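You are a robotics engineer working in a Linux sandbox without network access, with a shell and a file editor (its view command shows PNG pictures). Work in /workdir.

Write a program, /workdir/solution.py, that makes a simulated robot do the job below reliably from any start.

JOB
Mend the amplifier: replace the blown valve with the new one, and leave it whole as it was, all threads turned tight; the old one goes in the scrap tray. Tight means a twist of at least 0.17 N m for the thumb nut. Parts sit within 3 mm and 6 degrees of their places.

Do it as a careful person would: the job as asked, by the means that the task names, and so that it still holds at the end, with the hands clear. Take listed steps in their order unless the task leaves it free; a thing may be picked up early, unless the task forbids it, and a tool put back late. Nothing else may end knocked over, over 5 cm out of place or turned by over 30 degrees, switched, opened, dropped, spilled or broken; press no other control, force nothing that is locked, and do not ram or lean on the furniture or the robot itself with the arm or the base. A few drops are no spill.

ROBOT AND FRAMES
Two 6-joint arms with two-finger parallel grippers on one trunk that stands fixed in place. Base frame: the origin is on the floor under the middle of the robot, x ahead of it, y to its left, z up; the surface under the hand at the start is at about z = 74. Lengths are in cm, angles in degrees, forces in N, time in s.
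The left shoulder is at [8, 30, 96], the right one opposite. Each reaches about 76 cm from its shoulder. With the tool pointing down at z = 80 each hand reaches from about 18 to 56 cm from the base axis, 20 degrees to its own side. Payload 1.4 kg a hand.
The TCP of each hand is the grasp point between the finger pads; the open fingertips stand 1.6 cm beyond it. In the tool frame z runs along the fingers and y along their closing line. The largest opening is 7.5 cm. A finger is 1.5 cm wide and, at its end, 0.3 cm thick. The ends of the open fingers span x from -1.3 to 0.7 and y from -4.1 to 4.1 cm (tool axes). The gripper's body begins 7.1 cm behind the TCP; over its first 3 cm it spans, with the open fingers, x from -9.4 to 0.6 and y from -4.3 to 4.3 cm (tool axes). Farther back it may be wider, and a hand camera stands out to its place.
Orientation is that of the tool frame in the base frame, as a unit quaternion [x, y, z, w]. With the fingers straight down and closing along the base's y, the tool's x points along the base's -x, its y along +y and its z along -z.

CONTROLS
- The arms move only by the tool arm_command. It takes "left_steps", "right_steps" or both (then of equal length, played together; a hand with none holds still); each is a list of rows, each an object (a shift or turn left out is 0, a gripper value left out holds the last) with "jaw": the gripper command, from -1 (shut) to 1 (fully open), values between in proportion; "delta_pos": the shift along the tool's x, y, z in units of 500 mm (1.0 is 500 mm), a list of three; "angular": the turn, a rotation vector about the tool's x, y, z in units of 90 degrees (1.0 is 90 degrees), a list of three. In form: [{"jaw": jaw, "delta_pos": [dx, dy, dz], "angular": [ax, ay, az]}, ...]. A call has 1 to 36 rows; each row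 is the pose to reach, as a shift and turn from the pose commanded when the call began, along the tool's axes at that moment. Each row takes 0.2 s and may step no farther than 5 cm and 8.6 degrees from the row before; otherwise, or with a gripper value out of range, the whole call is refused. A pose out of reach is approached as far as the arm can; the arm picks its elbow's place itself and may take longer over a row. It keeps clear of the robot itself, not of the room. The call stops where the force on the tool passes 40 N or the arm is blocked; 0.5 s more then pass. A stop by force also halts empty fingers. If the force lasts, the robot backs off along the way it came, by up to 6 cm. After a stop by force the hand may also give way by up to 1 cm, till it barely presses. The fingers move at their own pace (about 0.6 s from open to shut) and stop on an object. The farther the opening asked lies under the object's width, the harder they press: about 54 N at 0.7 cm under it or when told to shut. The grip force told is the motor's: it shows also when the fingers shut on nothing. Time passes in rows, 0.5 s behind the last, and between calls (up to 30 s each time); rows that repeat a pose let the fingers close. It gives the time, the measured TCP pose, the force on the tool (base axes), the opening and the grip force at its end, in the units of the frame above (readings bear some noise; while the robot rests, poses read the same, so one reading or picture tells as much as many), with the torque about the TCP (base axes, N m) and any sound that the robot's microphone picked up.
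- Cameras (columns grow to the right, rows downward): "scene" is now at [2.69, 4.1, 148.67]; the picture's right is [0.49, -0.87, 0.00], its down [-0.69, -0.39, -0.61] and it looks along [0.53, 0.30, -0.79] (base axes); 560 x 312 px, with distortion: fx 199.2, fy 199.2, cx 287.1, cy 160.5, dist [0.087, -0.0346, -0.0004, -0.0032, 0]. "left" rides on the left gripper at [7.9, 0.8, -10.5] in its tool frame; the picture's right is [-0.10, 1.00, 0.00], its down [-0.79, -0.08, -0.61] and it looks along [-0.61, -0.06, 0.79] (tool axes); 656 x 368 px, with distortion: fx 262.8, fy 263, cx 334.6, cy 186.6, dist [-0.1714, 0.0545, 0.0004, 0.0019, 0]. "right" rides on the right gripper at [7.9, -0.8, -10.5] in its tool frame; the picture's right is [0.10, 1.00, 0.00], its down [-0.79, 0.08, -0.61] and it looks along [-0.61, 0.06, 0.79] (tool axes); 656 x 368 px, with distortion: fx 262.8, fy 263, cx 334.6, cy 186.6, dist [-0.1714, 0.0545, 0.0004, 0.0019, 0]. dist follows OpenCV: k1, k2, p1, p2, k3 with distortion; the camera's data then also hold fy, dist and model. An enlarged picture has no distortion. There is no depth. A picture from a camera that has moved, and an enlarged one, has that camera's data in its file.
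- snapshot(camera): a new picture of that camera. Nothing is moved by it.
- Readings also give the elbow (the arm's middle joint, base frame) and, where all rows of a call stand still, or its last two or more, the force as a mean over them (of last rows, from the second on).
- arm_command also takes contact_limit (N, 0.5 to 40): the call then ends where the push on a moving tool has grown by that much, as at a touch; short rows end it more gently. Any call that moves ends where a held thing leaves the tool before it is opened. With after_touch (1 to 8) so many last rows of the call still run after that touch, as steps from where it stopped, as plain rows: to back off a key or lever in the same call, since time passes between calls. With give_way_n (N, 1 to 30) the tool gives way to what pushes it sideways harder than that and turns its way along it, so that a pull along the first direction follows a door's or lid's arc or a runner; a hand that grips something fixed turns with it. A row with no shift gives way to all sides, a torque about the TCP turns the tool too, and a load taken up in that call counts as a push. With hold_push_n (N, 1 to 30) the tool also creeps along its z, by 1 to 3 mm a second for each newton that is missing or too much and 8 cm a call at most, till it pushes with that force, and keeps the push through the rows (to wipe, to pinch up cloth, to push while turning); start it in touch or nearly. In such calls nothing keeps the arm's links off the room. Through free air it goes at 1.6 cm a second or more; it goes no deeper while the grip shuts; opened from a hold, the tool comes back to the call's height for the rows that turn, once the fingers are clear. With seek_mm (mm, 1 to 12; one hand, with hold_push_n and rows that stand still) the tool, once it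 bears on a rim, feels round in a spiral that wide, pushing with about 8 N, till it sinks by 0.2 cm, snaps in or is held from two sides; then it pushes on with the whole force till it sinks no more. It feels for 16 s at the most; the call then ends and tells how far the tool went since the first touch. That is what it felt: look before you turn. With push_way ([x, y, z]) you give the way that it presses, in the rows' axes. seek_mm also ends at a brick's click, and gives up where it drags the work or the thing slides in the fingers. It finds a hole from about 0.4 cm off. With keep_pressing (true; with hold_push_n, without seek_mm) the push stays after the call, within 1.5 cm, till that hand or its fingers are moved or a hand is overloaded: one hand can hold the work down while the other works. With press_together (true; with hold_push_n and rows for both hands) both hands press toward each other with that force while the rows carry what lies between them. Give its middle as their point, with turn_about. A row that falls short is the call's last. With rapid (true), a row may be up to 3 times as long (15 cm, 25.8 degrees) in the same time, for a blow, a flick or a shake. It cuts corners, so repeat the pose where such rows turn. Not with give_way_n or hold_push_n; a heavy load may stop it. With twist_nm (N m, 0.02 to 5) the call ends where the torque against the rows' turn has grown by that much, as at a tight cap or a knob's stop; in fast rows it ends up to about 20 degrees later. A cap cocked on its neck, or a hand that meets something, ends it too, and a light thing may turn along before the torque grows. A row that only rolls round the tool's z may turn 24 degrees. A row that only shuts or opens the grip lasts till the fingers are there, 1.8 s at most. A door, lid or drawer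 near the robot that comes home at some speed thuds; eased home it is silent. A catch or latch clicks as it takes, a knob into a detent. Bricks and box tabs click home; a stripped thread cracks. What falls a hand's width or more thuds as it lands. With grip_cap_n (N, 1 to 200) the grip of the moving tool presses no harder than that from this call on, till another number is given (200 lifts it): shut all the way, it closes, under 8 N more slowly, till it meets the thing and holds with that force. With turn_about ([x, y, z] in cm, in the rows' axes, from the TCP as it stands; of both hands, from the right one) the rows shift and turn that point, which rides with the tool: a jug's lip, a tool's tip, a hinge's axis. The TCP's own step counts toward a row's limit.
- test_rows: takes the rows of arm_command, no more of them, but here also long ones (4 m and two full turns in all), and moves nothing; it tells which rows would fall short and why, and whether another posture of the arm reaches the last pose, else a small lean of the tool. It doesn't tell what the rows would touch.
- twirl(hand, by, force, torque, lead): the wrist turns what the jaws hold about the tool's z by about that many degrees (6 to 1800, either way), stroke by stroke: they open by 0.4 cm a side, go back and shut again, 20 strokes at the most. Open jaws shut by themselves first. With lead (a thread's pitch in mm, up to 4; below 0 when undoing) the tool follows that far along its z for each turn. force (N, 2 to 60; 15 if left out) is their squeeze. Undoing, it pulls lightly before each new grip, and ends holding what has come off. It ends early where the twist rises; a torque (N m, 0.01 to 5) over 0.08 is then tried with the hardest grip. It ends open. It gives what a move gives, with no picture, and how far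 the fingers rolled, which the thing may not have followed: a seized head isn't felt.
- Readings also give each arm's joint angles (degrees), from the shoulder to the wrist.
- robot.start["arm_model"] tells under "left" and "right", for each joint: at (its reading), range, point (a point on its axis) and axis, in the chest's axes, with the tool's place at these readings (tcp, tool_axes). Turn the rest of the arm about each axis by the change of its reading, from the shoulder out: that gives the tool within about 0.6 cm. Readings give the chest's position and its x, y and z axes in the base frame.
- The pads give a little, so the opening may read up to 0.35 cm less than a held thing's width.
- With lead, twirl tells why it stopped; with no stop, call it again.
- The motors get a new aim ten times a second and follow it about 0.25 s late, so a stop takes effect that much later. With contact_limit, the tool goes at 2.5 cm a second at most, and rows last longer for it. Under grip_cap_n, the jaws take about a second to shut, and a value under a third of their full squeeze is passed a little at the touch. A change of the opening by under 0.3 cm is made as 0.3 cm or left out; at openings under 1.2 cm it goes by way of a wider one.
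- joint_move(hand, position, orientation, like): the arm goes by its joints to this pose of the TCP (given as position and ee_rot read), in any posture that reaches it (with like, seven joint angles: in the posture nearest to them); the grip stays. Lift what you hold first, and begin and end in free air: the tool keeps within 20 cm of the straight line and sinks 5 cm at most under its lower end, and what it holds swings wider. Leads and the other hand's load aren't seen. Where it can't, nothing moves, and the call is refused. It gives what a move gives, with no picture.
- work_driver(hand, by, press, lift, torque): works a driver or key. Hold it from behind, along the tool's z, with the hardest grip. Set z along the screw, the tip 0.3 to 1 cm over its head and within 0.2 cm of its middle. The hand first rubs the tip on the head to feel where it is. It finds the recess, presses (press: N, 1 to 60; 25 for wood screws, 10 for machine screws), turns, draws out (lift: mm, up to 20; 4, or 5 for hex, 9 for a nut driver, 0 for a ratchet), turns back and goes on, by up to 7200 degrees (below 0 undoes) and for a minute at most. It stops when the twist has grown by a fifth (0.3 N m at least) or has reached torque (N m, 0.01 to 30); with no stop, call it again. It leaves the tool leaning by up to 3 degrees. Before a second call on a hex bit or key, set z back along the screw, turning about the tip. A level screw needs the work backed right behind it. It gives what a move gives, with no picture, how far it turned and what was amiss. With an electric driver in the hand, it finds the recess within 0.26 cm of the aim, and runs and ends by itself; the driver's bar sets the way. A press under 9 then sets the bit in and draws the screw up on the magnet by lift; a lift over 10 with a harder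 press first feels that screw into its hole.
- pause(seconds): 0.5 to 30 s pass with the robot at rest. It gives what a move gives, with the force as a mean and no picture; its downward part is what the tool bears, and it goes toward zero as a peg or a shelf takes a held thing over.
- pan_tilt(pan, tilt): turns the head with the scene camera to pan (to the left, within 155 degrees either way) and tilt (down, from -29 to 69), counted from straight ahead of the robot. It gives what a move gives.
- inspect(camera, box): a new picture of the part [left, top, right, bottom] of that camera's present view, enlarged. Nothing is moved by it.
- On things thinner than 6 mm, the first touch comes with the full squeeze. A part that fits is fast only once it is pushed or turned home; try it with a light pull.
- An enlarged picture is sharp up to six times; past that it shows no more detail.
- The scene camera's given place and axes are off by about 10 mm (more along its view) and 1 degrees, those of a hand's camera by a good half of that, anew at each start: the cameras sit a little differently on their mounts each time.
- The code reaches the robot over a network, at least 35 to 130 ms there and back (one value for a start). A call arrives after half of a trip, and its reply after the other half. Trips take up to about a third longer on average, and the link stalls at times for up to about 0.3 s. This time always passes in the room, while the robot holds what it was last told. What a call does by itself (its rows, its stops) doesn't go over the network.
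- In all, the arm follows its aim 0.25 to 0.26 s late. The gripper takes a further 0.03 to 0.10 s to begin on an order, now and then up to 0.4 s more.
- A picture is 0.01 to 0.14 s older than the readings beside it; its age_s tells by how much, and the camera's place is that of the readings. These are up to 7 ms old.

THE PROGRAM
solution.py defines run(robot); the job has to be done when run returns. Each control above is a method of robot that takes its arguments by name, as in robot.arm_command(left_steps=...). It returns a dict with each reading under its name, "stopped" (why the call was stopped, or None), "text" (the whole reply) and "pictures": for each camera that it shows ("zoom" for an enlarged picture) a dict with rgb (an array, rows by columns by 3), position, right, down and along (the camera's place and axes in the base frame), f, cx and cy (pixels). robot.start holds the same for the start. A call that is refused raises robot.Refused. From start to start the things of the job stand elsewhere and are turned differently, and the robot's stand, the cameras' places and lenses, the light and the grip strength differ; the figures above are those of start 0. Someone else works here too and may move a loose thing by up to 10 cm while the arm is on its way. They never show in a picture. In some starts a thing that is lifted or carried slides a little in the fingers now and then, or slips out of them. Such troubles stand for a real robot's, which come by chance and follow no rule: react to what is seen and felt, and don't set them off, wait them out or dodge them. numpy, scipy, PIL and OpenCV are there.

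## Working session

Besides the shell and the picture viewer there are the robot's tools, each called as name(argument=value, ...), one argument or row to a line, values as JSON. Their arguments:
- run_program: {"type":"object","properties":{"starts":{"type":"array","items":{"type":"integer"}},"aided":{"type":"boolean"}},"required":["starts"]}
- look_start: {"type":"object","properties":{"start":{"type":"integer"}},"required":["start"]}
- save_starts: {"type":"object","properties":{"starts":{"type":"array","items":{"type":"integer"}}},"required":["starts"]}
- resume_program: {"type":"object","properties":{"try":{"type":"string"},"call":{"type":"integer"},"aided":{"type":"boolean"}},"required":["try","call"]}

Start 0 reads:
time_s: 0.0
left_position: [40.05, 30.19, 88.42]
left_ee_rot: [0.001, 1.0, 0.003, 0.005]
left_contact_force: [-0.7, 0.1, 0.2]
left_torque: [0.01, 0.03, 0.01]
left_width: 7.49
left_gripper_force: 0.0
left_joint angles: [-0.1, 26.9, 0.0, 93.0, 59.4, 90.4, -0.2]
left_elbow: [20.02, 30.01, 119.51]
right_position: [39.93, -30.01, 88.44]
right_ee_rot: [-0.004, 1.0, -0.002, 0.003]
right_contact_force: [0.0, -0.1, 0.0]
right_torque: [0.01, -0.01, 0.0]
right_width: 7.49
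right_gripper_force: 0.0
right_joint angles: [0.2, 26.9, 0.0, 93.0, 59.7, 90.3, -0.2]
right_elbow: [19.99, -30.01, 119.5]
chest position: [0.01, -0.02, 95.99]
chest axes: [[1.0, 0.0, 0.0], [0.0, 1.0, 0.0], [0.0, 0.0, 1.0]]
head pan, tilt: [29.3, 52.6]
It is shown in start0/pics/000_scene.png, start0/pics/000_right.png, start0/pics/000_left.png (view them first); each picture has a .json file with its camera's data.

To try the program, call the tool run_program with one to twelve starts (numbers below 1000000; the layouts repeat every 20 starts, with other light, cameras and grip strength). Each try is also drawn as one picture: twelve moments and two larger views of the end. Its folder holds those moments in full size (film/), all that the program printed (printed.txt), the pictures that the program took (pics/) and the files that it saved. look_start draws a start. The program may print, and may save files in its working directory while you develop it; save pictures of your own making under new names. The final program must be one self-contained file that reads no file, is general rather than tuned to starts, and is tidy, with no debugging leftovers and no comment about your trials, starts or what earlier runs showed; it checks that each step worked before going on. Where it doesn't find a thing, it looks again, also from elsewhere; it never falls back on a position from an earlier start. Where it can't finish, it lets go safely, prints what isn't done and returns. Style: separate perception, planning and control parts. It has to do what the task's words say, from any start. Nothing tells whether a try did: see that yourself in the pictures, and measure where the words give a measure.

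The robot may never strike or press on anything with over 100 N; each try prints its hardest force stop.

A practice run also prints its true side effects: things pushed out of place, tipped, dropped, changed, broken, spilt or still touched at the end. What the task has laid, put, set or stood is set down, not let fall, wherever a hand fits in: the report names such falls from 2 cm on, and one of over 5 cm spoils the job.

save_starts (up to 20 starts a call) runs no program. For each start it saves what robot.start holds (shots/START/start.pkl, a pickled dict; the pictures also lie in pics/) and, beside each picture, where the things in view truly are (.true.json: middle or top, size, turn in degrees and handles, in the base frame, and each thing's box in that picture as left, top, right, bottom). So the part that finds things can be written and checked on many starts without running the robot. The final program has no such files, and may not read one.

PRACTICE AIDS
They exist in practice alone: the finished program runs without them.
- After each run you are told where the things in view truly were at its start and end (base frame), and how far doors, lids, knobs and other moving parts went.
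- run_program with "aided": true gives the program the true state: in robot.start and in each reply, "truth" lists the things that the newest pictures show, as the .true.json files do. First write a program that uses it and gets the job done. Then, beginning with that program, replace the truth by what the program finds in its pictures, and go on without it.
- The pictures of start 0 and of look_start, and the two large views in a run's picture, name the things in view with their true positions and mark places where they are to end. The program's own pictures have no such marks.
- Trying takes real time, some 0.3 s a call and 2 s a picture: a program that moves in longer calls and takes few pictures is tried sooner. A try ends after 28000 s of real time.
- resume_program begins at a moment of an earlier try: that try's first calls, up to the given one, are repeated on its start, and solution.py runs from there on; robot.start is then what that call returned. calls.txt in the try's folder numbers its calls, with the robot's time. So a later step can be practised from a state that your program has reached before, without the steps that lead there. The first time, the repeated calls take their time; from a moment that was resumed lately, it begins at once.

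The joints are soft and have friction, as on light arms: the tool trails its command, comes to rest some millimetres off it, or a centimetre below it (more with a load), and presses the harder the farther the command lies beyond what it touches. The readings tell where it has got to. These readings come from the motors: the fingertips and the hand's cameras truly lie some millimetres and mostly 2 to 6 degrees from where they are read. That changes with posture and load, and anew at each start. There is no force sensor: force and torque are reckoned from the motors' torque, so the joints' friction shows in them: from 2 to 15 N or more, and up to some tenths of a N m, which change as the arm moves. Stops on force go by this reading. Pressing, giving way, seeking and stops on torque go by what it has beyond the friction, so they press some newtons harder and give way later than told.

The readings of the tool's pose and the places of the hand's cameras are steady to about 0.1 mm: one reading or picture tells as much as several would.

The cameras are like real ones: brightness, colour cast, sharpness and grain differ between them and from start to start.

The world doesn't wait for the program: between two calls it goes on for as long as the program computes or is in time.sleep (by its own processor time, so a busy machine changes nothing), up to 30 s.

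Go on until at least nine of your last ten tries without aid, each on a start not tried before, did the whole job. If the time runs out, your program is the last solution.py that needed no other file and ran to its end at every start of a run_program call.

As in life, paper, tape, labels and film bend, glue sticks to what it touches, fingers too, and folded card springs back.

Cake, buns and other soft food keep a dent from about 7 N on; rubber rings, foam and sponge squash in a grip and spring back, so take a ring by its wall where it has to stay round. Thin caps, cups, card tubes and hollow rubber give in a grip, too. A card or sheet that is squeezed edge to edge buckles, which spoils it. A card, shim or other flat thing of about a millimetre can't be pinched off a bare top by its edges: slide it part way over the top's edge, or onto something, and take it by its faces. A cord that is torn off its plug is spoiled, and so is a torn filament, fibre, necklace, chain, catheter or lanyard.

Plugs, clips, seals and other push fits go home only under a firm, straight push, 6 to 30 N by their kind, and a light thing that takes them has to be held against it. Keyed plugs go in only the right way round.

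```bash
cd /workdir; ls -laR . | head -50; cat start0/pics/*.json; nproc; free -g; python3 -c "import cv2,scipy,numpy;print(cv2.__version__,scipy.__version__,numpy.__version__)"
```

```text
.:
total 16
drwxr-xr-x  4 agent agent 4096 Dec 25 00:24 .
drwxr-xr-x 22 root  root  4096 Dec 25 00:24 ..
drwxr-xr-x  2 agent agent 4096 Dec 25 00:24 pics
drwxr-xr-x  3 agent agent 4096 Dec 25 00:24 start0

./pics:
total 8
drwxr-xr-x 2 agent agent 4096 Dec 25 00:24 .
drwxr-xr-x 4 agent agent 4096 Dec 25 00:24 ..

./start0:
total 12
drwxr-xr-x 3 agent agent 4096 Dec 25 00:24 .
drwxr-xr-x 4 agent agent 4096 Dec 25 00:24 ..
drwxr-xr-x 2 agent agent 4096 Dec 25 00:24 pics

./start0/pics:
total 1004
drwxr-xr-x 2 agent agent   4096 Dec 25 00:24 .
drwxr-xr-x 3 agent agent   4096 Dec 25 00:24 ..
-rw-r--r-- 1 agent agent    271 Jan  1  1970 000_left.json
-rw-r--r-- 1 agent agent 361614 Jan  1  1970 000_left.png
-rw-r--r-- 1 agent agent    272 Jan  1  1970 000_right.json
-rw-r--r-- 1 agent agent 357295 Jan  1  1970 000_right.png
-rw-r--r-- 1 agent agent    272 Jan  1  1970 000_scene.json
-rw-r--r-- 1 agent agent 280099 Jan  1  1970 000_scene.png
{"position": [31.96, 30.99, 98.85], "right": [0.1002, 0.995, 0.0085], "down": [0.78, -0.0838, 0.6202], "along": [0.6177, -0.0555, -0.7845], "f": 262.8, "cx": 334.6, "cy": 186.6, "fy": 263.0, "dist": [-0.1714, 0.0545, 0.0004, 0.0019, 0], "model": "radial", "age_s": 0.021}{"position": [32.0, -30.82, 98.91], "right": [-0.1036, 0.9946, -0.006], "down": [0.7836, 0.0853, 0.6154], "along": [0.6126, 0.059, -0.7882], "f": 262.8, "cx": 334.6, "cy": 186.6, "fy": 263.0, "dist": [-0.1714, 0.0545, 0.0004, 0.0019, 0], "model": "radial", "age_s": 0.051}{"position": [2.69, 4.1, 148.67], "right": [0.4901, -0.8717, 0.0], "down": [-0.6925, -0.3893, -0.6073], "along": [0.5294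, 0.2976, -0.7944], "f": 199.2, "cx": 287.1, "cy": 160.5, "fy": 199.2, "dist": [0.087, -0.0346, -0.0004, -0.0032, 0], "model": "radial", "age_s": 0.041}2
               total        used        free      shared  buff/cache   available
Mem:               3           0           3           0           0           3
Swap:              0           0           0
4.12.0 1.16.1 2.3.5
```

View /workdir/start0/pics/000_scene.png

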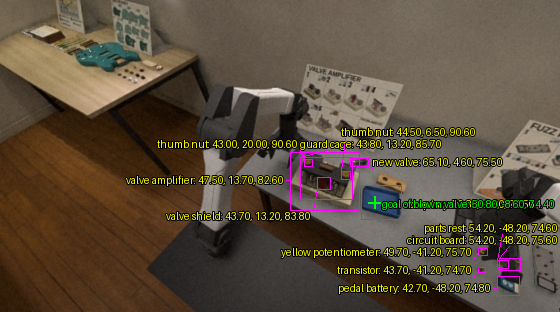

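View /workdir/start0/pics/000_right.png

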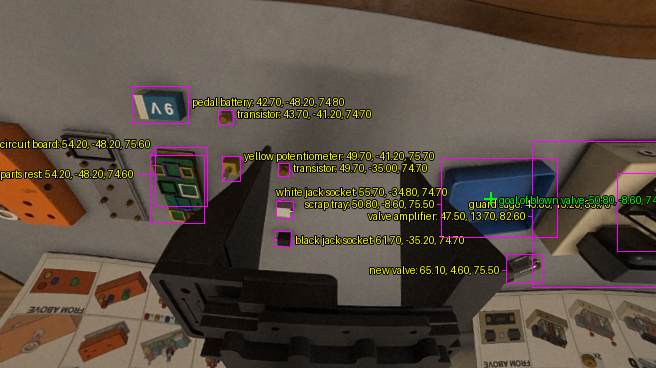

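View /workdir/start0/pics/000_left.png

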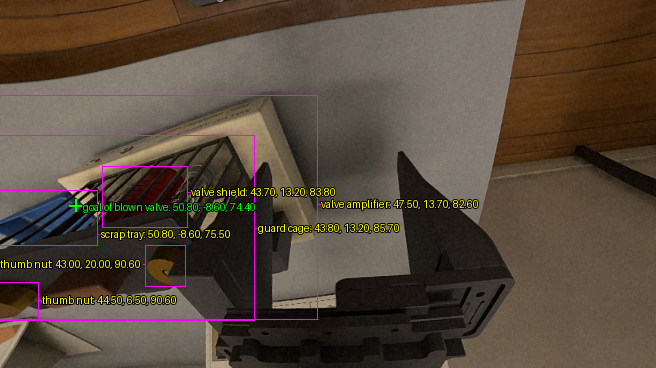

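save_starts(
  starts=[0,1,2,3,4,5,6,7,8,9,10,11,12,13,14,15,16,17,18,19],
)

```text
shots/0: start.pkl, pics/000_scene.true.json, pics/000_right.true.json, pics/000_left.true.json
shots/1: start.pkl, pics/000_scene.true.json, pics/000_right.true.json, pics/000_left.true.json
shots/2: start.pkl, pics/000_scene.true.json, pics/000_right.true.json, pics/000_left.true.json
shots/3: start.pkl, pics/000_scene.true.json, pics/000_right.true.json, pics/000_left.true.json
shots/4: start.pkl, pics/000_scene.true.json, pics/000_right.true.json, pics/000_left.true.json
shots/5: start.pkl, pics/000_scene.true.json, pics/000_right.true.json, pics/000_left.true.json
shots/6: start.pkl, pics/000_scene.true.json, pics/000_right.true.json, pics/000_left.true.json
shots/7: start.pkl, pics/000_scene.true.json, pics/000_right.true.json, pics/000_left.true.json
shots/8: start.pkl, pics/000_scene.true.json, pics/000_right.true.json, pics/000_left.true.json
shots/9: start.pkl, pics/000_scene.true.json, pics/000_right.true.json, pics/000_left.true.json
shots/10: start.pkl, pics/000_scene.true.json, pics/000_right.true.json, pics/000_left.true.json
shots/11: start.pkl, pics/000_scene.true.json, pics/000_right.true.json, pics/000_left.true.json
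shots/12: start.pkl, pics/000_scene.true.json, pics/000_right.true.json, pics/000_left.true.json
shots/13: start.pkl, pics/000_scene.true.json, pics/000_right.true.json, pics/000_left.true.json
shots/14: start.pkl, pics/000_scene.true.json, pics/000_right.true.json, pics/000_left.true.json
shots/15: start.pkl, pics/000_scene.true.json, pics/000_right.true.json, pics/000_left.true.json
shots/16: start.pkl, pics/000_scene.true.json, pics/000_right.true.json, pics/000_left.true.json
shots/17: start.pkl, pics/000_scene.true.json, pics/000_right.true.json, pics/000_left.true.json
shots/18: start.pkl, pics/000_scene.true.json, pics/000_right.true.json, pics/000_left.true.json
shots/19: start.pkl, pics/000_scene.true.json, pics/000_right.true.json, pics/000_left.true.json
```

look_start(
  start=1,
)

```text
time_s: 0.0
left_position: [39.27, 30.01, 88.79]
left_ee_rot: [0.0, 1.0, -0.004, -0.011]
left_contact_force: [0.1, 0.2, -0.3]
left_torque: [0.0, -0.02, 0.0]
left_width: 7.49
left_gripper_force: 0.1
left_joint angles: [-0.2, 26.9, 0.0, 92.5, 61.9, 89.6, -0.2]
left_elbow: [20.01, 30.1, 119.5]
right_position: [40.0, -30.22, 88.32]
right_ee_rot: [0.001, 1.0, -0.003, 0.004]
right_contact_force: [-0.1, -1.2, 0.5]
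right_torque: [0.0, -0.03, 0.03]
right_width: 7.49
right_gripper_force: 0.0
right_joint angles: [-0.2, 27.0, 0.0, 93.1, 59.4, 90.3, -0.2]
right_elbow: [19.99, -30.1, 119.5]
chest position: [0.01, 0.0, 96.0]
chest axes: [[1.0, 0.0, 0.0], [0.0, 1.0, 0.0], [0.0, 0.0, 1.0]]
head pan, tilt: [1.0, 53.4]
pictures: runs/002_start1/pics/000_scene.png, runs/002_start1/pics/000_right.png, runs/002_start1/pics/000_left.png
```

```bash
cd /workdir; ls -R shots/0; cat shots/0/pics/000_scene.true.json; echo; python3 -c "
import pickle
d=pickle.load(open('shots/0/start.pkl','rb'))
for k,v in d.items():
    if k=='pictures':
        for c,p in v.items():
            print(c,{a:(b.shape if a=='rgb' else b) for a,b in p.items()})
    else: print(k,repr(v))
"
```

```text
shots/0:
pics
start.pkl

shots/0/pics:
000_left.json
000_left.png
000_left.true.json
000_right.json
000_right.png
000_right.true.json
000_scene.json
000_scene.png
000_scene.true.json
{"time_s": 0.0, "things": [{"name": "valve amplifier", "centre": [47.5, 13.7, 82.6], "size": [24.0, 15.6, 17.3], "yaw": -83.0, "tilt": 0, "foot_top_z": [74.0, 91.3], "box": [290, 152, 359, 210]}, {"name": "guard cage", "centre": [43.8, 13.2, 85.7], "size": [17.0, 5.6, 12.6], "yaw": -83.0, "tilt": 0, "foot_top_z": [79.4, 92.0], "box": [300, 157, 352, 199]}, {"name": "new valve", "centre": [65.1, 4.6, 75.5], "size": [3.2, 3.2, 8.0], "yaw": -152.0, "tilt": 92, "foot_top_z": [73.5, 77.5], "box": [350, 158, 368, 166]}, {"name": "valve shield", "centre": [43.7, 13.2, 83.8], "size": [4.1, 4.1, 8.8], "yaw": -83.0, "tilt": 0, "foot_top_z": [79.4, 88.2], "box": [317, 177, 330, 189]}, {"name": "thumb nut", "centre": [43.0, 20.0, 90.6], "size": [2.5, 2.4, 1.3], "yaw": -83.0, "tilt": 0, "foot_top_z": [90.0, 91.3], "box": [304, 159, 312, 166]}, {"name": "thumb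 nut", "centre": [44.5, 6.5, 90.6], "size": [2.5, 2.4, 1.3], "yaw": -83.0, "tilt": 0, "foot_top_z": [90.0, 91.3], "box": [341, 171, 350, 179]}, {"name": "scrap tray", "top": [50.8, -8.6, 74.4], "size": [12.2, 9.2], "yaw": -76.0}, {"name": "transistor", "centre": [49.7, -35.0, 74.7], "size": [1.0, 1.0, 1.4], "yaw": -90.0, "tilt": 0, "foot_top_z": [74.0, 75.4]}, {"name": "transistor", "centre": [43.7, -41.2, 74.7], "size": [1.0, 1.0, 1.4], "yaw": -90.0, "tilt": 0, "foot_top_z": [74.0, 75.4], "box": [478, 267, 485, 272]}, {"name": "yellow potentiometer", "centre": [49.7, -41.2, 75.7], "size": [1.6, 1.6, 3.4], "yaw": -90.0, "tilt": 0, "foot_top_z": [74.0, 77.4], "box": [478, 248, 487, 255]}, {"name": "white jack socket", "centre": [55.7, -34.8, 74.7], "size": [2.1, 1.5, 1.5], "yaw": -90.0, "tilt": 0, "foot_top_z": [74.0, 75.5]}, {"name": "pedal battery", "centre": [42.7, -48.2, 74.8], "size": [4.8, 2.6, 1.7], "yaw": -90.0, "tilt": 0, "foot_top_z": [74.0, 75.7], "box": [497, 276, 519, 295]}, {"name": "black jack socket", "centre": [61.7, -35.2, 74.7], "size": [2.1, 1.5, 1.5], "yaw": -90.0, "tilt": 0, "foot_top_z": [74.0, 75.5]}, {"name": "circuit board", "centre": [54.2, -48.2, 75.6], "size": [5.2, 10.5, 0.6], "yaw": -90.0, "tilt": 0, "foot_top_z": [75.3, 75.9], "box": [499, 258, 520, 270]}, {"name": "parts rest", "centre": [54.2, -48.2, 74.6], "size": [4.8, 11.2, 1.3], "yaw": -90.0, "tilt": 0, "foot_top_z": [74.0, 75.3], "box": [497, 260, 508, 268]}, {"name": "scrap tray", "centre": [50.8, -8.6, 75.5], "size": [13.0, 10.0, 3.0], "yaw": 104.0, "tilt": 0, "foot_top_z": [74.0, 77.0], "box": [361, 185, 401, 219]}]}
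stopped None
text 'time_s: 0.0\nleft_position: [40.05, 30.19, 88.42]\nleft_ee_rot: [0.001, 1.0, 0.003, 0.005]\nleft_contact_force: [-0.7, 0.1, 0.2]\nleft_torque: [0.01, 0.03, 0.01]\nleft_width: 7.49\nleft_gripper_force: 0.0\nleft_joint angles: [-0.1, 26.9, 0.0, 93.0, 59.4, 90.4, -0.2]\nleft_elbow: [20.02, 30.01, 119.51]\nright_position: [39.93, -30.01, 88.44]\nright_ee_rot: [-0.004, 1.0, -0.002, 0.003]\nright_contact_force: [0.0, -0.1, 0.0]\nright_torque: [0.01, -0.01, 0.0]\nright_width: 7.49\nright_gripper_force: 0.0\nright_joint angles: [0.2, 26.9, 0.0, 93.0, 59.7, 90.3, -0.2]\nright_elbow: [19.99, -30.01, 119.5]\nchest position: [0.01, -0.02, 95.99]\nchest axes: [[1.0, 0.0, 0.0], [0.0, 1.0, 0.0], [0.0, 0.0, 1.0]]\nhead pan, tilt: [29.3, 52.6]'
time_s 0.0
left_position [40.05, 30.19, 88.42]
left_ee_rot [0.001, 1.0, 0.003, 0.005]
left_contact_force [-0.7, 0.1, 0.2]
left_torque [0.01, 0.03, 0.01]
left_width 7.49
left_gripper_force 0.0
left_joint angles [-0.1, 26.9, 0.0, 93.0, 59.4, 90.4, -0.2]
left_elbow [20.02, 30.01, 119.51]
right_position [39.93, -30.01, 88.44]
right_ee_rot [-0.004, 1.0, -0.002, 0.003]
right_contact_force [0.0, -0.1, 0.0]
right_torque [0.01, -0.01, 0.0]
right_width 7.49
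right_gripper_force 0.0
right_joint angles [0.2, 26.9, 0.0, 93.0, 59.7, 90.3, -0.2]
right_elbow [19.99, -30.01, 119.5]
chest position [0.01, -0.02, 95.99]
chest axes [[1.0, 0.0, 0.0], [0.0, 1.0, 0.0], [0.0, 0.0, 1.0]]
head pan, tilt [29.3, 52.6]
scene {'position': array([  2.69,   4.1 , 148.67]), 'right': array([ 0.4901, -0.8717,  0.    ]), 'down': array([-0.6925, -0.3893, -0.6073]), 'along': array([ 0.5294,  0.2976, -0.7944]), 'f': 199.2, 'cx': 287.1, 'cy': 160.5, 'fy': 199.2, 'dist': array([ 0.087 , -0.0346, -0.0004, -0.0032,  0.    ]), 'model': 'radial', 'age_s': 0.041, 'rgb': (312, 560, 3)}
right {'position': array([ 32.  , -30.82,  98.91]), 'right': array([-0.1036,  0.9946, -0.006 ]), 'down': array([0.7836, 0.0853, 0.6154]), 'along': array([ 0.6126,  0.059 , -0.7882]), 'f': 262.8, 'cx': 334.6, 'cy': 186.6, 'fy': 263.0, 'dist': array([-0.1714,  0.0545,  0.0004,  0.0019,  0.    ]), 'model': 'radial', 'age_s': 0.051, 'rgb': (368, 656, 3)}
left {'position': array([31.96, 30.99, 98.85]), 'right': array([0.1002, 0.995 , 0.0085]), 'down': array([ 0.78  , -0.0838,  0.6202]), 'along': array([ 0.6177, -0.0555, -0.7845]), 'f': 262.8, 'cx': 334.6, 'cy': 186.6, 'fy': 263.0, 'dist': array([-0.1714,  0.0545,  0.0004,  0.0019,  0.    ]), 'model': 'radial', 'age_s': 0.021, 'rgb': (368, 656, 3)}
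arm_model {'left': {'at': [-0.09, 26.95, 0.0, 92.98, 59.42, 90.44, -0.18], 'range': [[-148.0, 173.0], [-88.0, 118.0], [0.0, 0.0], [2.0, 175.0], [-88.0, 88.0], [2.0, 178.0], [-118.0, 118.0]], 'point': [[6.0, 30.0, -4.09], [8.0, 30.0, 0.0], [8.0, 30.0, 0.0], [19.96, 30.02, 23.53], [44.19, 30.06, 16.51], [48.22, 30.07, 9.15], [44.31, 30.09, 5.58]], 'axis': [[0.0, 0.0, -1.0], [-0.0016, 1.0, 0.0], [0.0, 0.0, 0.0], [-0.0016, 1.0, 0.0], [-0.0016, 1.0, 0.0], [0.9999, 0.0016, 0.0114], [-0.0113, -0.0078, 0.9999]], 'slides': [False, False, False, False, False, False, False], 'tcp': [40.06, 30.2, -7.57], 'tool_axes': [[-0.9999, 0.0015, -0.0113], [0.0014, 1.0, 0.0078], [0.0113, 0.0078, -0.9999]]}, 'right': {'at': [0.18, 26.94, 0.0, 93.03, 59.71, 90.3, -0.22], 'range': [[-148.0, 173.0], [-88.0, 118.0], [0.0, 0.0], [2.0, 175.0], [-88.0, 88.0], [2.0, 178.0], [-118.0, 118.0]], 'point': [[6.0, -30.0, -4.09], [8.0, -29.99, 0.0], [8.0, -29.99, 0.0], [19.96, -29.95, 23.54], [44.18, -29.88, 16.5], [48.17, -29.87, 9.12], [44.24, -29.9, 5.57]], 'axis': [[0.0, 0.0, 1.0], [-0.0032, 1.0, 0.0], [0.0, 0.0, 0.0], [-0.0032, 1.0, 0.0], [-0.0032, 1.0, 0.0], [-1.0, -0.0032, -0.0056], [0.0056, -0.0052, -1.0]], 'slides': [False, False, False, False, False, False, False], 'tcp': [39.92, -30.0, -7.56], 'tool_axes': [[-1.0, -0.007, -0.0056], [-0.007, 1.0, -0.0052], [0.0056, -0.0052, -1.0]]}}
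```

View /workdir/runs/002_start1/pics/000_scene.png

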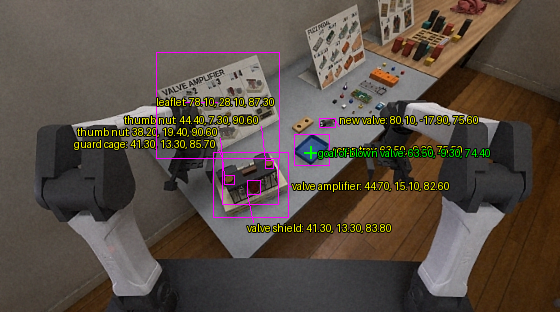

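```bash
cd /workdir; cat > tab.py <<'E'
import json,pickle
for s in range(20):
    d=pickle.load(open(f'shots/{s}/start.pkl','rb'))
    th={}
    for c in ['scene','left','right']:
        for t in json.load(open(f'shots/{s}/pics/000_{c}.true.json'))['things']:
            k=(t['name'],tuple(t.get('centre',t.get('top'))))
            th[k]=t
    print('---',s,d['head pan, tilt'],d['left_position'],d['right_position'],d['chest position'],d['pictures']['scene']['position'],d['pictures']['scene']['f'],d['pictures']['left']['f'])
    for k,t in th.items():
        if any(w in k[0] for w in ['valve','cage','nut','scrap','leaflet']) and 'centre' in t:
            print('   ',k,t['size'],t['yaw'],t['tilt'],t['foot_top_z'])
    print('    others',sorted(set(k[0] for k in th if not any(w in k[0] for w in ['valve','cage','nut','scrap','leaflet']))))
E
python3 tab.py
python3 -c "
import pickle,numpy as np,cv2
for g in range(4):
    ims=[cv2.resize(pickle.load(open(f'shots/{s}/start.pkl','rb'))['pictures']['scene']['rgb'],None,fx=1.5,fy=1.5,interpolation=cv2.INTER_CUBIC) for s in range(g*6,min(20,g*6+6))]
    while len(ims)<6: ims.append(ims[0]*0)
    m=np.vstack([np.hstack(ims[i:i+2]) for i in (0,2,4)])
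    cv2.imwrite(f'pics/m{g}.png',m[...,::-1])
"
```

```text
--- 0 [29.3, 52.6] [40.05, 30.19, 88.42] [39.93, -30.01, 88.44] [0.01, -0.02, 95.99] [  2.69   4.1  148.67] 199.2 262.8
    ('valve amplifier', (47.5, 13.7, 82.6)) [24.0, 15.6, 17.3] -83.0 0 [74.0, 91.3]
    ('guard cage', (43.8, 13.2, 85.7)) [17.0, 5.6, 12.6] -83.0 0 [79.4, 92.0]
    ('new valve', (65.1, 4.6, 75.5)) [3.2, 3.2, 8.0] -152.0 92 [73.5, 77.5]
    ('valve shield', (43.7, 13.2, 83.8)) [4.1, 4.1, 8.8] -83.0 0 [79.4, 88.2]
    ('thumb nut', (43.0, 20.0, 90.6)) [2.5, 2.4, 1.3] -83.0 0 [90.0, 91.3]
    ('thumb nut', (44.5, 6.5, 90.6)) [2.5, 2.4, 1.3] -83.0 0 [90.0, 91.3]
    ('scrap tray', (50.8, -8.6, 75.5)) [13.0, 10.0, 3.0] 104.0 0 [74.0, 77.0]
    others ['black jack socket', 'circuit board', 'parts rest', 'pedal battery', 'transistor', 'white jack socket', 'yellow potentiometer']
--- 1 [1.0, 53.4] [39.27, 30.01, 88.79] [40.0, -30.22, 88.32] [0.01, 0.0, 96.0] [  3.68   0.15 148.56] 214.7 262.8
    ('valve amplifier', (44.7, 15.1, 82.6)) [24.0, 15.6, 17.3] -63.0 0 [74.0, 91.3]
    ('guard cage', (41.3, 13.3, 85.7)) [17.0, 5.6, 12.6] -63.0 0 [79.4, 92.0]
    ('new valve', (80.1, -17.9, 75.6)) [3.2, 3.2, 8.0] -71.0 92 [73.8, 77.3]
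    ('valve shield', (41.3, 13.3, 83.8)) [4.1, 4.1, 8.8] -63.0 0 [79.4, 88.2]
    ('thumb nut', (38.2, 19.4, 90.6)) [2.5, 2.4, 1.3] -63.0 0 [90.0, 91.3]
    ('thumb nut', (44.4, 7.3, 90.6)) [2.5, 2.4, 1.3] -63.0 0 [90.0, 91.3]
    ('scrap tray', (63.5, -9.3, 75.5)) [13.0, 10.0, 3.0] 139.0 0 [74.0, 77.0]
    ('leaflet', (78.1, 28.1, 87.3)) [42.0, 19.3, 26.5] -52.0 0 [74.0, 100.5]
    others []
--- 2 [3.0, 48.4] [40.06, 30.07, 88.43] [39.93, -29.98, 88.46] [-0.01, -0.01, 95.99] [  4.23   0.47 149.29] 218.1 262.8
    ('valve amplifier', (50.6, 18.9, 82.6)) [24.0, 15.6, 17.3] -100.0 0 [74.0, 91.3]
    ('guard cage', (46.8, 19.6, 85.7)) [17.0, 5.6, 12.6] -100.0 0 [79.4, 92.0]
    ('new valve', (63.1, -8.2, 75.5)) [3.2, 3.2, 8.0] -149.0 92 [73.5, 77.5]
    ('valve shield', (46.8, 19.6, 83.8)) [4.1, 4.1, 8.8] -100.0 0 [79.4, 88.2]
    ('thumb nut', (48.0, 26.3, 90.6)) [2.5, 2.4, 1.3] -100.0 0 [90.0, 91.3]
    ('thumb nut', (45.6, 12.9, 90.6)) [2.5, 2.4, 1.3] -100.0 0 [90.0, 91.3]
    ('scrap tray', (42.7, -10.8, 75.5)) [13.0, 10.0, 3.0] -90.0 0 [74.0, 77.0]
    others ['black jack socket', 'blue potentiometer', 'circuit board', 'pedal battery', 'transistor', 'white jack socket', 'yellow potentiometer']
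--- 3 [9.5, 64.9] [39.24, 30.12, 89.1] [39.87, -30.22, 88.33] [-0.01, -0.01, 96.0] [  2.03   1.11 147.05] 225.5 262.8
    ('valve amplifier', (41.4, 11.6, 82.6)) [24.0, 15.6, 17.3] -74.0 0 [74.0, 91.3]
    ('guard cage', (37.7, 10.6, 85.7)) [17.0, 5.6, 12.6] -74.0 0 [79.4, 92.0]
    ('new valve', (64.3, -11.8, 75.5)) [3.2, 3.2, 8.0] 54.0 92 [73.5, 77.5]
    ('valve shield', (37.7, 10.6, 83.8)) [4.1, 4.1, 8.8] -74.0 0 [79.4, 88.2]
    ('thumb nut', (35.9, 17.1, 90.6)) [2.5, 2.4, 1.3] -74.0 0 [90.0, 91.3]
    ('thumb nut', (39.6, 4.0, 90.6)) [2.5, 2.4, 1.3] -74.0 0 [90.0, 91.3]
    ('scrap tray', (37.7, -15.8, 75.5)) [13.0, 10.0, 3.0] -90.0 0 [74.0, 77.0]
    ('valve stand', (51.7, -15.2, 74.9)) [10.4, 5.0, 1.8] -90.0 0 [74.0, 75.8]
    others ['black jack socket', 'blue potentiometer', 'circuit board', 'red potentiometer', 'transistor', 'white jack socket', 'yellow potentiometer']
--- 4 [-13.4, 54.4] [40.17, 30.0, 88.36] [39.22, -30.24, 88.42] [0.01, -0.01, 96.0] [  3.33  -1.89 148.41] 212.3 262.8
    ('valve amplifier', (47.0, -12.7, 82.6)) [24.0, 15.6, 17.3] -173.0 0 [74.0, 91.3]
    ('guard cage', (46.6, -9.0, 85.7)) [17.0, 5.6, 12.6] -173.0 0 [79.4, 92.0]
    ('new valve', (42.4, -36.1, 75.6)) [3.2, 3.2, 8.0] -168.0 92 [73.8, 77.3]
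    ('valve shield', (46.6, -9.0, 83.8)) [4.1, 4.1, 8.8] -173.0 0 [79.4, 88.2]
    ('thumb nut', (53.4, -8.2, 90.6)) [2.5, 2.4, 1.3] -173.0 0 [90.0, 91.3]
    ('thumb nut', (39.8, -9.7, 90.6)) [2.5, 2.4, 1.3] -173.0 0 [90.0, 91.3]
    ('valve stand', (32.9, -40.2, 74.9)) [10.4, 5.0, 1.8] -135.0 0 [74.0, 75.8]
    ('scrap tray', (22.6, -30.8, 75.5)) [13.0, 10.0, 3.0] -135.0 0 [74.0, 77.0]
    ('leaflet', (67.1, -39.8, 87.3)) [42.0, 19.3, 26.5] -142.0 0 [74.0, 100.5]
    others ['black jack socket', 'blue potentiometer', 'red potentiometer', 'white jack socket']
--- 5 [13.7, 58.3] [39.98, 29.97, 88.35] [39.76, -29.86, 88.4] [0.01, -0.01, 96.0] [  2.84   1.81 147.87] 200.9 262.8
    ('valve amplifier', (47.5, 12.4, 82.6)) [24.0, 15.6, 17.3] -94.0 0 [74.0, 91.3]
    ('guard cage', (43.7, 12.7, 85.7)) [17.0, 5.6, 12.6] -94.0 0 [79.4, 92.0]
    ('new valve', (70.9, 3.0, 75.5)) [3.2, 3.2, 8.0] 70.0 92 [73.5, 77.5]
    ('valve shield', (43.7, 12.7, 83.8)) [4.1, 4.1, 8.8] -94.0 0 [79.4, 88.2]
    ('thumb nut', (44.2, 19.5, 90.6)) [2.5, 2.4, 1.3] -94.0 0 [90.0, 91.3]
    ('thumb nut', (43.2, 5.9, 90.6)) [2.5, 2.4, 1.3] -94.0 0 [90.0, 91.3]
    ('scrap tray', (64.1, -13.5, 75.5)) [13.0, 10.0, 3.0] -56.0 0 [74.0, 77.0]
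    ('leaflet', (74.5, 28.3, 87.3)) [42.0, 19.3, 26.5] -57.0 0 [74.0, 100.5]
    ('valve stand', (72.1, -6.0, 74.9)) [10.4, 5.0, 1.8] -45.0 0 [74.0, 75.8]
    others ['transistor']
--- 6 [1.7, 60.5] [30.02, 29.99, 89.17] [39.94, -30.22, 88.32] [0.02, -0.01, 96.01] [  2.75   0.21 147.59] 224.3 262.8
    ('valve amplifier', (46.1, 17.4, 82.6)) [24.0, 15.6, 17.3] -100.0 0 [74.0, 91.3]
    ('guard cage', (42.4, 18.0, 85.7)) [17.0, 5.6, 12.6] -100.0 0 [79.4, 92.0]
    ('new valve', (50.1, -14.4, 75.5)) [3.2, 3.2, 8.0] 80.0 92 [73.5, 77.5]
    ('valve shield', (42.4, 18.0, 83.8)) [4.1, 4.1, 8.8] -100.0 0 [79.4, 88.2]
    ('thumb nut', (43.5, 24.7, 90.6)) [2.5, 2.4, 1.3] -100.0 0 [90.0, 91.3]
    ('thumb nut', (41.2, 11.3, 90.6)) [2.5, 2.4, 1.3] -100.0 0 [90.0, 91.3]
    ('valve stand', (56.9, -15.2, 74.9)) [10.4, 5.0, 1.8] -90.0 0 [74.0, 75.8]
    others ['blue potentiometer', 'circuit board', 'parts rest', 'pedal battery', 'transistor', 'white jack socket', 'yellow potentiometer']
--- 7 [-16.0, 56.9] [39.19, 29.96, 88.75] [39.88, -29.84, 88.46] [-0.01, -0.01, 96.0] [  2.93  -2.16 148.06] 250.3 262.8
    ('valve amplifier', (52.9, 12.4, 82.6)) [24.0, 15.6, 17.3] -82.0 0 [74.0, 91.3]
    ('guard cage', (49.1, 11.9, 85.7)) [17.0, 5.6, 12.6] -82.0 0 [79.4, 92.0]
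    ('new valve', (61.8, -6.6, 75.6)) [3.2, 3.2, 8.0] 150.0 92 [73.8, 77.3]
    ('valve shield', (49.1, 11.9, 83.8)) [4.1, 4.1, 8.8] -82.0 0 [79.4, 88.2]
    ('thumb nut', (48.2, 18.7, 90.6)) [2.5, 2.4, 1.3] -82.0 0 [90.0, 91.3]
    ('thumb nut', (50.0, 5.2, 90.6)) [2.5, 2.4, 1.3] -82.0 0 [90.0, 91.3]
    ('scrap tray', (42.2, -19.9, 75.5)) [13.0, 10.0, 3.0] 108.0 0 [74.0, 77.0]
    ('valve stand', (56.7, -25.2, 74.9)) [10.4, 5.0, 1.8] -90.0 0 [74.0, 75.8]
    others ['black jack socket', 'blue potentiometer', 'red potentiometer', 'transistor', 'white jack socket', 'yellow potentiometer']
--- 8 [33.5, 55.0] [30.66, 29.89, 88.37] [39.3, -29.88, 88.37] [-0.01, -0.0, 96.0] [  2.13   4.45 148.33] 240.6 262.8
    ('valve amplifier', (48.5, 28.4, 82.6)) [24.0, 15.6, 17.3] -79.0 0 [74.0, 91.3]
    ('guard cage', (44.8, 27.7, 85.7)) [17.0, 5.6, 12.6] -79.0 0 [79.4, 92.0]
    ('new valve', (62.8, 9.4, 75.6)) [3.2, 3.2, 8.0] -177.0 92 [73.8, 77.3]
    ('valve shield', (44.8, 27.7, 83.8)) [4.1, 4.1, 8.8] -79.0 0 [79.4, 88.2]
    ('thumb nut', (46.0, 21.0, 90.6)) [2.5, 2.4, 1.3] -79.0 0 [90.0, 91.3]
    others ['black jack socket', 'blue potentiometer', 'circuit board', 'parts rest', 'pedal battery', 'red potentiometer', 'transistor', 'white jack socket', 'yellow potentiometer']
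--- 9 [-1.9, 53.6] [39.91, 29.97, 88.4] [39.84, -30.03, 88.39] [-0.0, -0.01, 96.0] [  3.64  -0.27 148.52] 235.5 262.8
    ('valve amplifier', (47.7, 10.3, 82.6)) [24.0, 15.6, 17.3] -74.0 0 [74.0, 91.3]
    ('guard cage', (44.0, 9.2, 85.7)) [17.0, 5.6, 12.6] -74.0 0 [79.4, 92.0]
    ('new valve', (69.3, 15.0, 75.5)) [3.2, 3.2, 8.0] -141.0 92 [73.5, 77.5]
    ('valve shield', (44.0, 9.2, 83.8)) [4.1, 4.1, 8.8] -74.0 0 [79.4, 88.2]
    ('thumb nut', (42.1, 15.7, 90.6)) [2.5, 2.4, 1.3] -74.0 0 [90.0, 91.3]
    ('thumb nut', (45.9, 2.7, 90.6)) [2.5, 2.4, 1.3] -74.0 0 [90.0, 91.3]
    ('scrap tray', (62.6, -9.3, 75.5)) [13.0, 10.0, 3.0] -45.0 0 [74.0, 77.0]
    ('leaflet', (73.8, 31.5, 87.3)) [42.0, 19.3, 26.5] -43.0 0 [74.0, 100.5]
    others ['transistor']
--- 10 [-23.1, 56.6] [39.91, 30.03, 88.46] [30.77, -29.88, 88.4] [-0.0, -0.0, 96.0] [  2.64  -3.09 148.1 ] 237.1 262.8
    ('valve amplifier', (47.3, -28.7, 82.6)) [24.0, 15.6, 17.3] -149.0 0 [74.0, 91.3]
    ('guard cage', (45.3, -25.4, 85.7)) [17.0, 5.6, 12.6] -149.0 0 [79.4, 92.0]
    ('new valve', (56.4, -40.9, 75.5)) [3.2, 3.2, 8.0] -44.0 92 [73.5, 77.5]
    ('valve shield', (45.3, -25.4, 83.8)) [4.1, 4.1, 8.8] -149.0 0 [79.4, 88.2]
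    ('thumb nut', (51.1, -21.9, 90.6)) [2.5, 2.4, 1.3] -149.0 0 [90.0, 91.3]
    ('thumb nut', (39.5, -29.0, 90.6)) [2.5, 2.4, 1.3] -149.0 0 [90.0, 91.3]
    ('scrap tray', (26.1, -48.4, 75.5)) [13.0, 10.0, 3.0] -135.0 0 [74.0, 77.0]
    ('valve stand', (36.4, -57.9, 74.9)) [10.4, 5.0, 1.8] -135.0 0 [74.0, 75.8]
    others []
--- 11 [6.6, 63.5] [39.92, 30.23, 88.39] [39.89, -30.22, 88.33] [-0.01, 0.0, 96.02] [  2.28   0.79 147.21] 207.5 262.8
    ('valve amplifier', (44.9, 8.7, 82.6)) [24.0, 15.6, 17.3] -73.0 0 [74.0, 91.3]
    ('guard cage', (41.3, 7.6, 85.7)) [17.0, 5.6, 12.6] -73.0 0 [79.4, 92.0]
    ('new valve', (63.6, 16.9, 75.5)) [3.2, 3.2, 8.0] 119.0 92 [73.5, 77.5]
    ('valve shield', (41.3, 7.6, 83.8)) [4.1, 4.1, 8.8] -73.0 0 [79.4, 88.2]
    ('thumb nut', (39.3, 14.1, 90.6)) [2.5, 2.4, 1.3] -73.0 0 [90.0, 91.3]
    ('thumb nut', (43.3, 1.1, 90.6)) [2.5, 2.4, 1.3] -73.0 0 [90.0, 91.3]
    ('scrap tray', (62.6, -9.3, 75.5)) [13.0, 10.0, 3.0] -45.0 0 [74.0, 77.0]
    ('leaflet', (77.7, 32.1, 87.3)) [42.0, 19.3, 26.5] -50.0 0 [74.0, 100.5]
    others ['transistor']
--- 12 [6.3, 53.8] [39.83, 30.12, 88.48] [39.83, -29.99, 88.45] [-0.01, 0.01, 96.02] [  3.58   0.9  148.5 ] 239.4 262.8
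    ('valve amplifier', (47.6, 15.2, 82.6)) [24.0, 15.6, 17.3] -69.0 0 [74.0, 91.3]
    ('guard cage', (44.0, 13.9, 85.7)) [17.0, 5.6, 12.6] -69.0 0 [79.4, 92.0]
    ('new valve', (64.6, -3.5, 75.5)) [3.2, 3.2, 8.0] -141.0 92 [73.5, 77.5]
    ('valve shield', (44.0, 13.9, 83.8)) [4.1, 4.1, 8.8] -69.0 0 [79.4, 88.2]
    ('thumb nut', (41.6, 20.2, 90.6)) [2.5, 2.4, 1.3] -69.0 0 [90.0, 91.3]
    ('thumb nut', (46.4, 7.5, 90.6)) [2.5, 2.4, 1.3] -69.0 0 [90.0, 91.3]
    ('scrap tray', (69.7, -16.3, 75.5)) [13.0, 10.0, 3.0] -45.0 0 [74.0, 77.0]
    ('leaflet', (76.6, 29.9, 87.3)) [42.0, 19.3, 26.5] -35.0 0 [74.0, 100.5]
    others []
--- 13 [15.8, 54.4] [30.1, 29.88, 88.91] [39.87, -29.84, 88.37] [0.01, -0.01, 96.01] [  3.25   2.22 148.42] 231.6 262.8
    ('valve amplifier', (46.6, 26.5, 82.6)) [24.0, 15.6, 17.3] -71.0 0 [74.0, 91.3]
    ('guard cage', (43.0, 25.2, 85.7)) [17.0, 5.6, 12.6] -71.0 0 [79.4, 92.0]
    ('new valve', (44.4, 5.4, 75.5)) [3.2, 3.2, 8.0] -139.0 92 [73.5, 77.5]
    ('valve shield', (43.0, 25.2, 83.8)) [4.1, 4.1, 8.8] -71.0 0 [79.4, 88.2]
    ('thumb nut', (40.8, 31.7, 90.6)) [2.5, 2.4, 1.3] -71.0 0 [90.0, 91.3]
    ('thumb nut', (45.2, 18.8, 90.6)) [2.5, 2.4, 1.3] -71.0 0 [90.0, 91.3]
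    others ['black jack socket', 'blue potentiometer', 'circuit board', 'parts rest', 'pedal battery', 'transistor', 'white jack socket', 'yellow potentiometer']
--- 14 [8.1, 58.8] [40.3, 29.8, 88.22] [40.02, -30.27, 88.33] [0.01, -0.0, 96.0] [  2.9    1.06 147.8 ] 217.7 262.8
    ('valve amplifier', (49.1, 7.7, 82.6)) [24.0, 15.6, 17.3] -109.0 0 [74.0, 91.3]
    ('guard cage', (45.5, 9.0, 85.7)) [17.0, 5.6, 12.6] -109.0 0 [79.4, 92.0]
    ('new valve', (65.2, 1.6, 75.6)) [3.2, 3.2, 8.0] -99.0 92 [73.8, 77.3]
    ('valve shield', (45.5, 9.0, 83.8)) [4.1, 4.1, 8.8] -109.0 0 [79.4, 88.2]
    ('thumb nut', (47.8, 15.4, 90.6)) [2.5, 2.4, 1.3] -109.0 0 [90.0, 91.3]
    ('thumb nut', (43.3, 2.6, 90.6)) [2.5, 2.4, 1.3] -109.0 0 [90.0, 91.3]
    ('scrap tray', (52.7, -15.8, 75.5)) [13.0, 10.0, 3.0] -90.0 0 [74.0, 77.0]
    ('valve stand', (66.7, -15.2, 74.9)) [10.4, 5.0, 1.8] -90.0 0 [74.0, 75.8]
    others ['black jack socket', 'circuit board', 'parts rest', 'pedal base', 'pedal battery', 'transistor', 'white jack socket']
--- 15 [-22.2, 57.8] [39.8, 30.05, 88.41] [30.82, -29.95, 88.39] [0.0, 0.0, 95.99] [  2.54  -2.91 147.94] 243.0 262.8
    ('valve amplifier', (51.2, -24.5, 82.6)) [24.0, 15.6, 17.3] -138.0 0 [74.0, 91.3]
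    ('guard cage', (48.7, -21.7, 85.7)) [17.0, 5.6, 12.6] -138.0 0 [79.4, 92.0]
    ('new valve', (32.3, -45.1, 75.5)) [3.2, 3.2, 8.0] 144.0 92 [73.2, 77.9]
    ('valve shield', (48.7, -21.7, 83.8)) [4.1, 4.1, 8.8] -138.0 0 [79.4, 88.2]
    ('thumb nut', (53.8, -17.1, 90.6)) [2.5, 2.4, 1.3] -138.0 0 [90.0, 91.3]
    ('thumb nut', (43.6, -26.2, 90.6)) [2.5, 2.4, 1.3] -138.0 0 [90.0, 91.3]
    ('scrap tray', (22.6, -44.9, 75.5)) [13.0, 10.0, 3.0] -135.0 0 [74.0, 77.0]
    ('valve stand', (41.7, -44.1, 74.9)) [10.4, 5.0, 1.8] -120.0 0 [74.0, 75.8]
    others ['white jack socket']
--- 16 [35.0, 56.5] [18.63, 62.68, 88.55] [39.93, -30.24, 88.35] [-0.02, 0.02, 96.01] [  1.87   4.53 148.12] 237.6 262.8
    ('valve amplifier', (46.9, 31.2, 82.6)) [24.0, 15.6, 17.3] -71.0 0 [74.0, 91.3]
    ('guard cage', (43.3, 30.0, 85.7)) [17.0, 5.6, 12.6] -71.0 0 [79.4, 92.0]
    ('new valve', (56.3, 12.0, 75.5)) [3.2, 3.2, 8.0] 111.0 92 [73.5, 77.5]
    ('valve shield', (43.3, 30.0, 83.8)) [4.1, 4.1, 8.8] -71.0 0 [79.4, 88.2]
    ('thumb nut', (41.1, 36.4, 90.6)) [2.5, 2.4, 1.3] -71.0 0 [90.0, 91.3]
    ('thumb nut', (45.4, 23.5, 90.6)) [2.5, 2.4, 1.3] -71.0 0 [90.0, 91.3]
    others ['blue potentiometer', 'circuit board', 'keeper bar', 'parts rest', 'pedal battery', 'transistor', 'white jack socket', 'yellow potentiometer']
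--- 17 [1.2, 57.7] [30.84, 29.82, 88.43] [39.71, -29.75, 88.33] [0.01, 0.01, 96.01] [  3.13   0.17 147.96] 215.8 262.8
    ('valve amplifier', (48.8, 21.2, 82.6)) [24.0, 15.6, 17.3] -52.0 0 [74.0, 91.3]
    ('guard cage', (45.8, 18.8, 85.7)) [17.0, 5.6, 12.6] -52.0 0 [79.4, 92.0]
    ('new valve', (40.3, 7.8, 75.5)) [3.2, 3.2, 8.0] -102.0 92 [73.5, 77.5]
    ('valve shield', (45.8, 18.8, 83.8)) [4.1, 4.1, 8.8] -52.0 0 [79.4, 88.2]
    ('thumb nut', (41.6, 24.1, 90.6)) [2.5, 2.4, 1.3] -52.0 0 [90.0, 91.3]
    ('thumb nut', (50.0, 13.5, 90.6)) [2.5, 2.4, 1.3] -52.0 0 [90.0, 91.3]
    ('scrap tray', (62.2, -6.4, 75.5)) [13.0, 10.0, 3.0] 146.0 0 [74.0, 77.0]
    ('leaflet', (73.4, 33.1, 87.3)) [42.0, 19.3, 26.5] -60.0 0 [74.0, 100.5]
    others ['transistor']
--- 18 [25.7, 58.8] [39.95, 29.78, 88.38] [39.76, -29.8, 88.32] [-0.02, -0.02, 96.0] [  3.     3.68 146.4 ] 247.6 262.8
    ('valve amplifier', (48.3, 14.2, 82.6)) [24.0, 15.6, 17.3] -68.0 0 [74.0, 91.3]
    ('guard cage', (44.8, 12.8, 85.7)) [17.0, 5.6, 12.6] -68.0 0 [79.4, 92.0]
    ('new valve', (67.4, 2.4, 75.5)) [3.2, 3.2, 8.0] 148.0 92 [73.5, 77.5]
    ('valve shield', (44.8, 12.8, 83.8)) [4.1, 4.1, 8.8] -68.0 0 [79.4, 88.2]
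    ('thumb nut', (42.3, 19.1, 90.6)) [2.5, 2.4, 1.3] -68.0 0 [90.0, 91.3]
    ('thumb nut', (47.3, 6.5, 90.6)) [2.5, 2.4, 1.3] -68.0 0 [90.0, 91.3]
    ('scrap tray', (49.4, -12.3, 75.5)) [13.0, 10.0, 3.0] -23.0 0 [74.0, 77.0]
    ('valve stand', (61.7, -15.2, 74.9)) [10.4, 5.0, 1.8] -90.0 0 [74.0, 75.8]
    others ['blue potentiometer', 'circuit board', 'parts rest', 'pedal battery', 'transistor', 'yellow potentiometer']
--- 19 [19.9, 55.7] [39.78, 29.97, 88.57] [39.83, -30.33, 88.35] [0.0, 0.0, 95.99] [  2.9    2.73 148.22] 246.3 262.8
    ('valve amplifier', (46.9, 10.2, 82.6)) [24.0, 15.6, 17.3] -85.0 0 [74.0, 91.3]
    ('guard cage', (43.1, 9.9, 85.7)) [17.0, 5.6, 12.6] -85.0 0 [79.4, 92.0]
    ('new valve', (72.8, -22.0, 75.6)) [3.2, 3.2, 8.0] -169.0 92 [73.8, 77.3]
    ('valve shield', (43.1, 9.9, 83.8)) [4.1, 4.1, 8.8] -85.0 0 [79.4, 88.2]
    ('thumb nut', (42.5, 16.7, 90.6)) [2.5, 2.4, 1.3] -85.0 0 [90.0, 91.3]
    ('thumb nut', (43.7, 3.1, 90.6)) [2.5, 2.4, 1.3] -85.0 0 [90.0, 91.3]
    ('scrap tray', (61.2, -14.5, 75.5)) [13.0, 10.0, 3.0] 153.0 0 [74.0, 77.0]
    ('leaflet', (74.7, 27.0, 87.3)) [42.0, 19.3, 26.5] -56.0 0 [74.0, 100.5]
    ('valve stand', (79.1, -13.1, 74.9)) [10.4, 5.0, 1.8] -45.0 0 [74.0, 75.8]
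    others []
```

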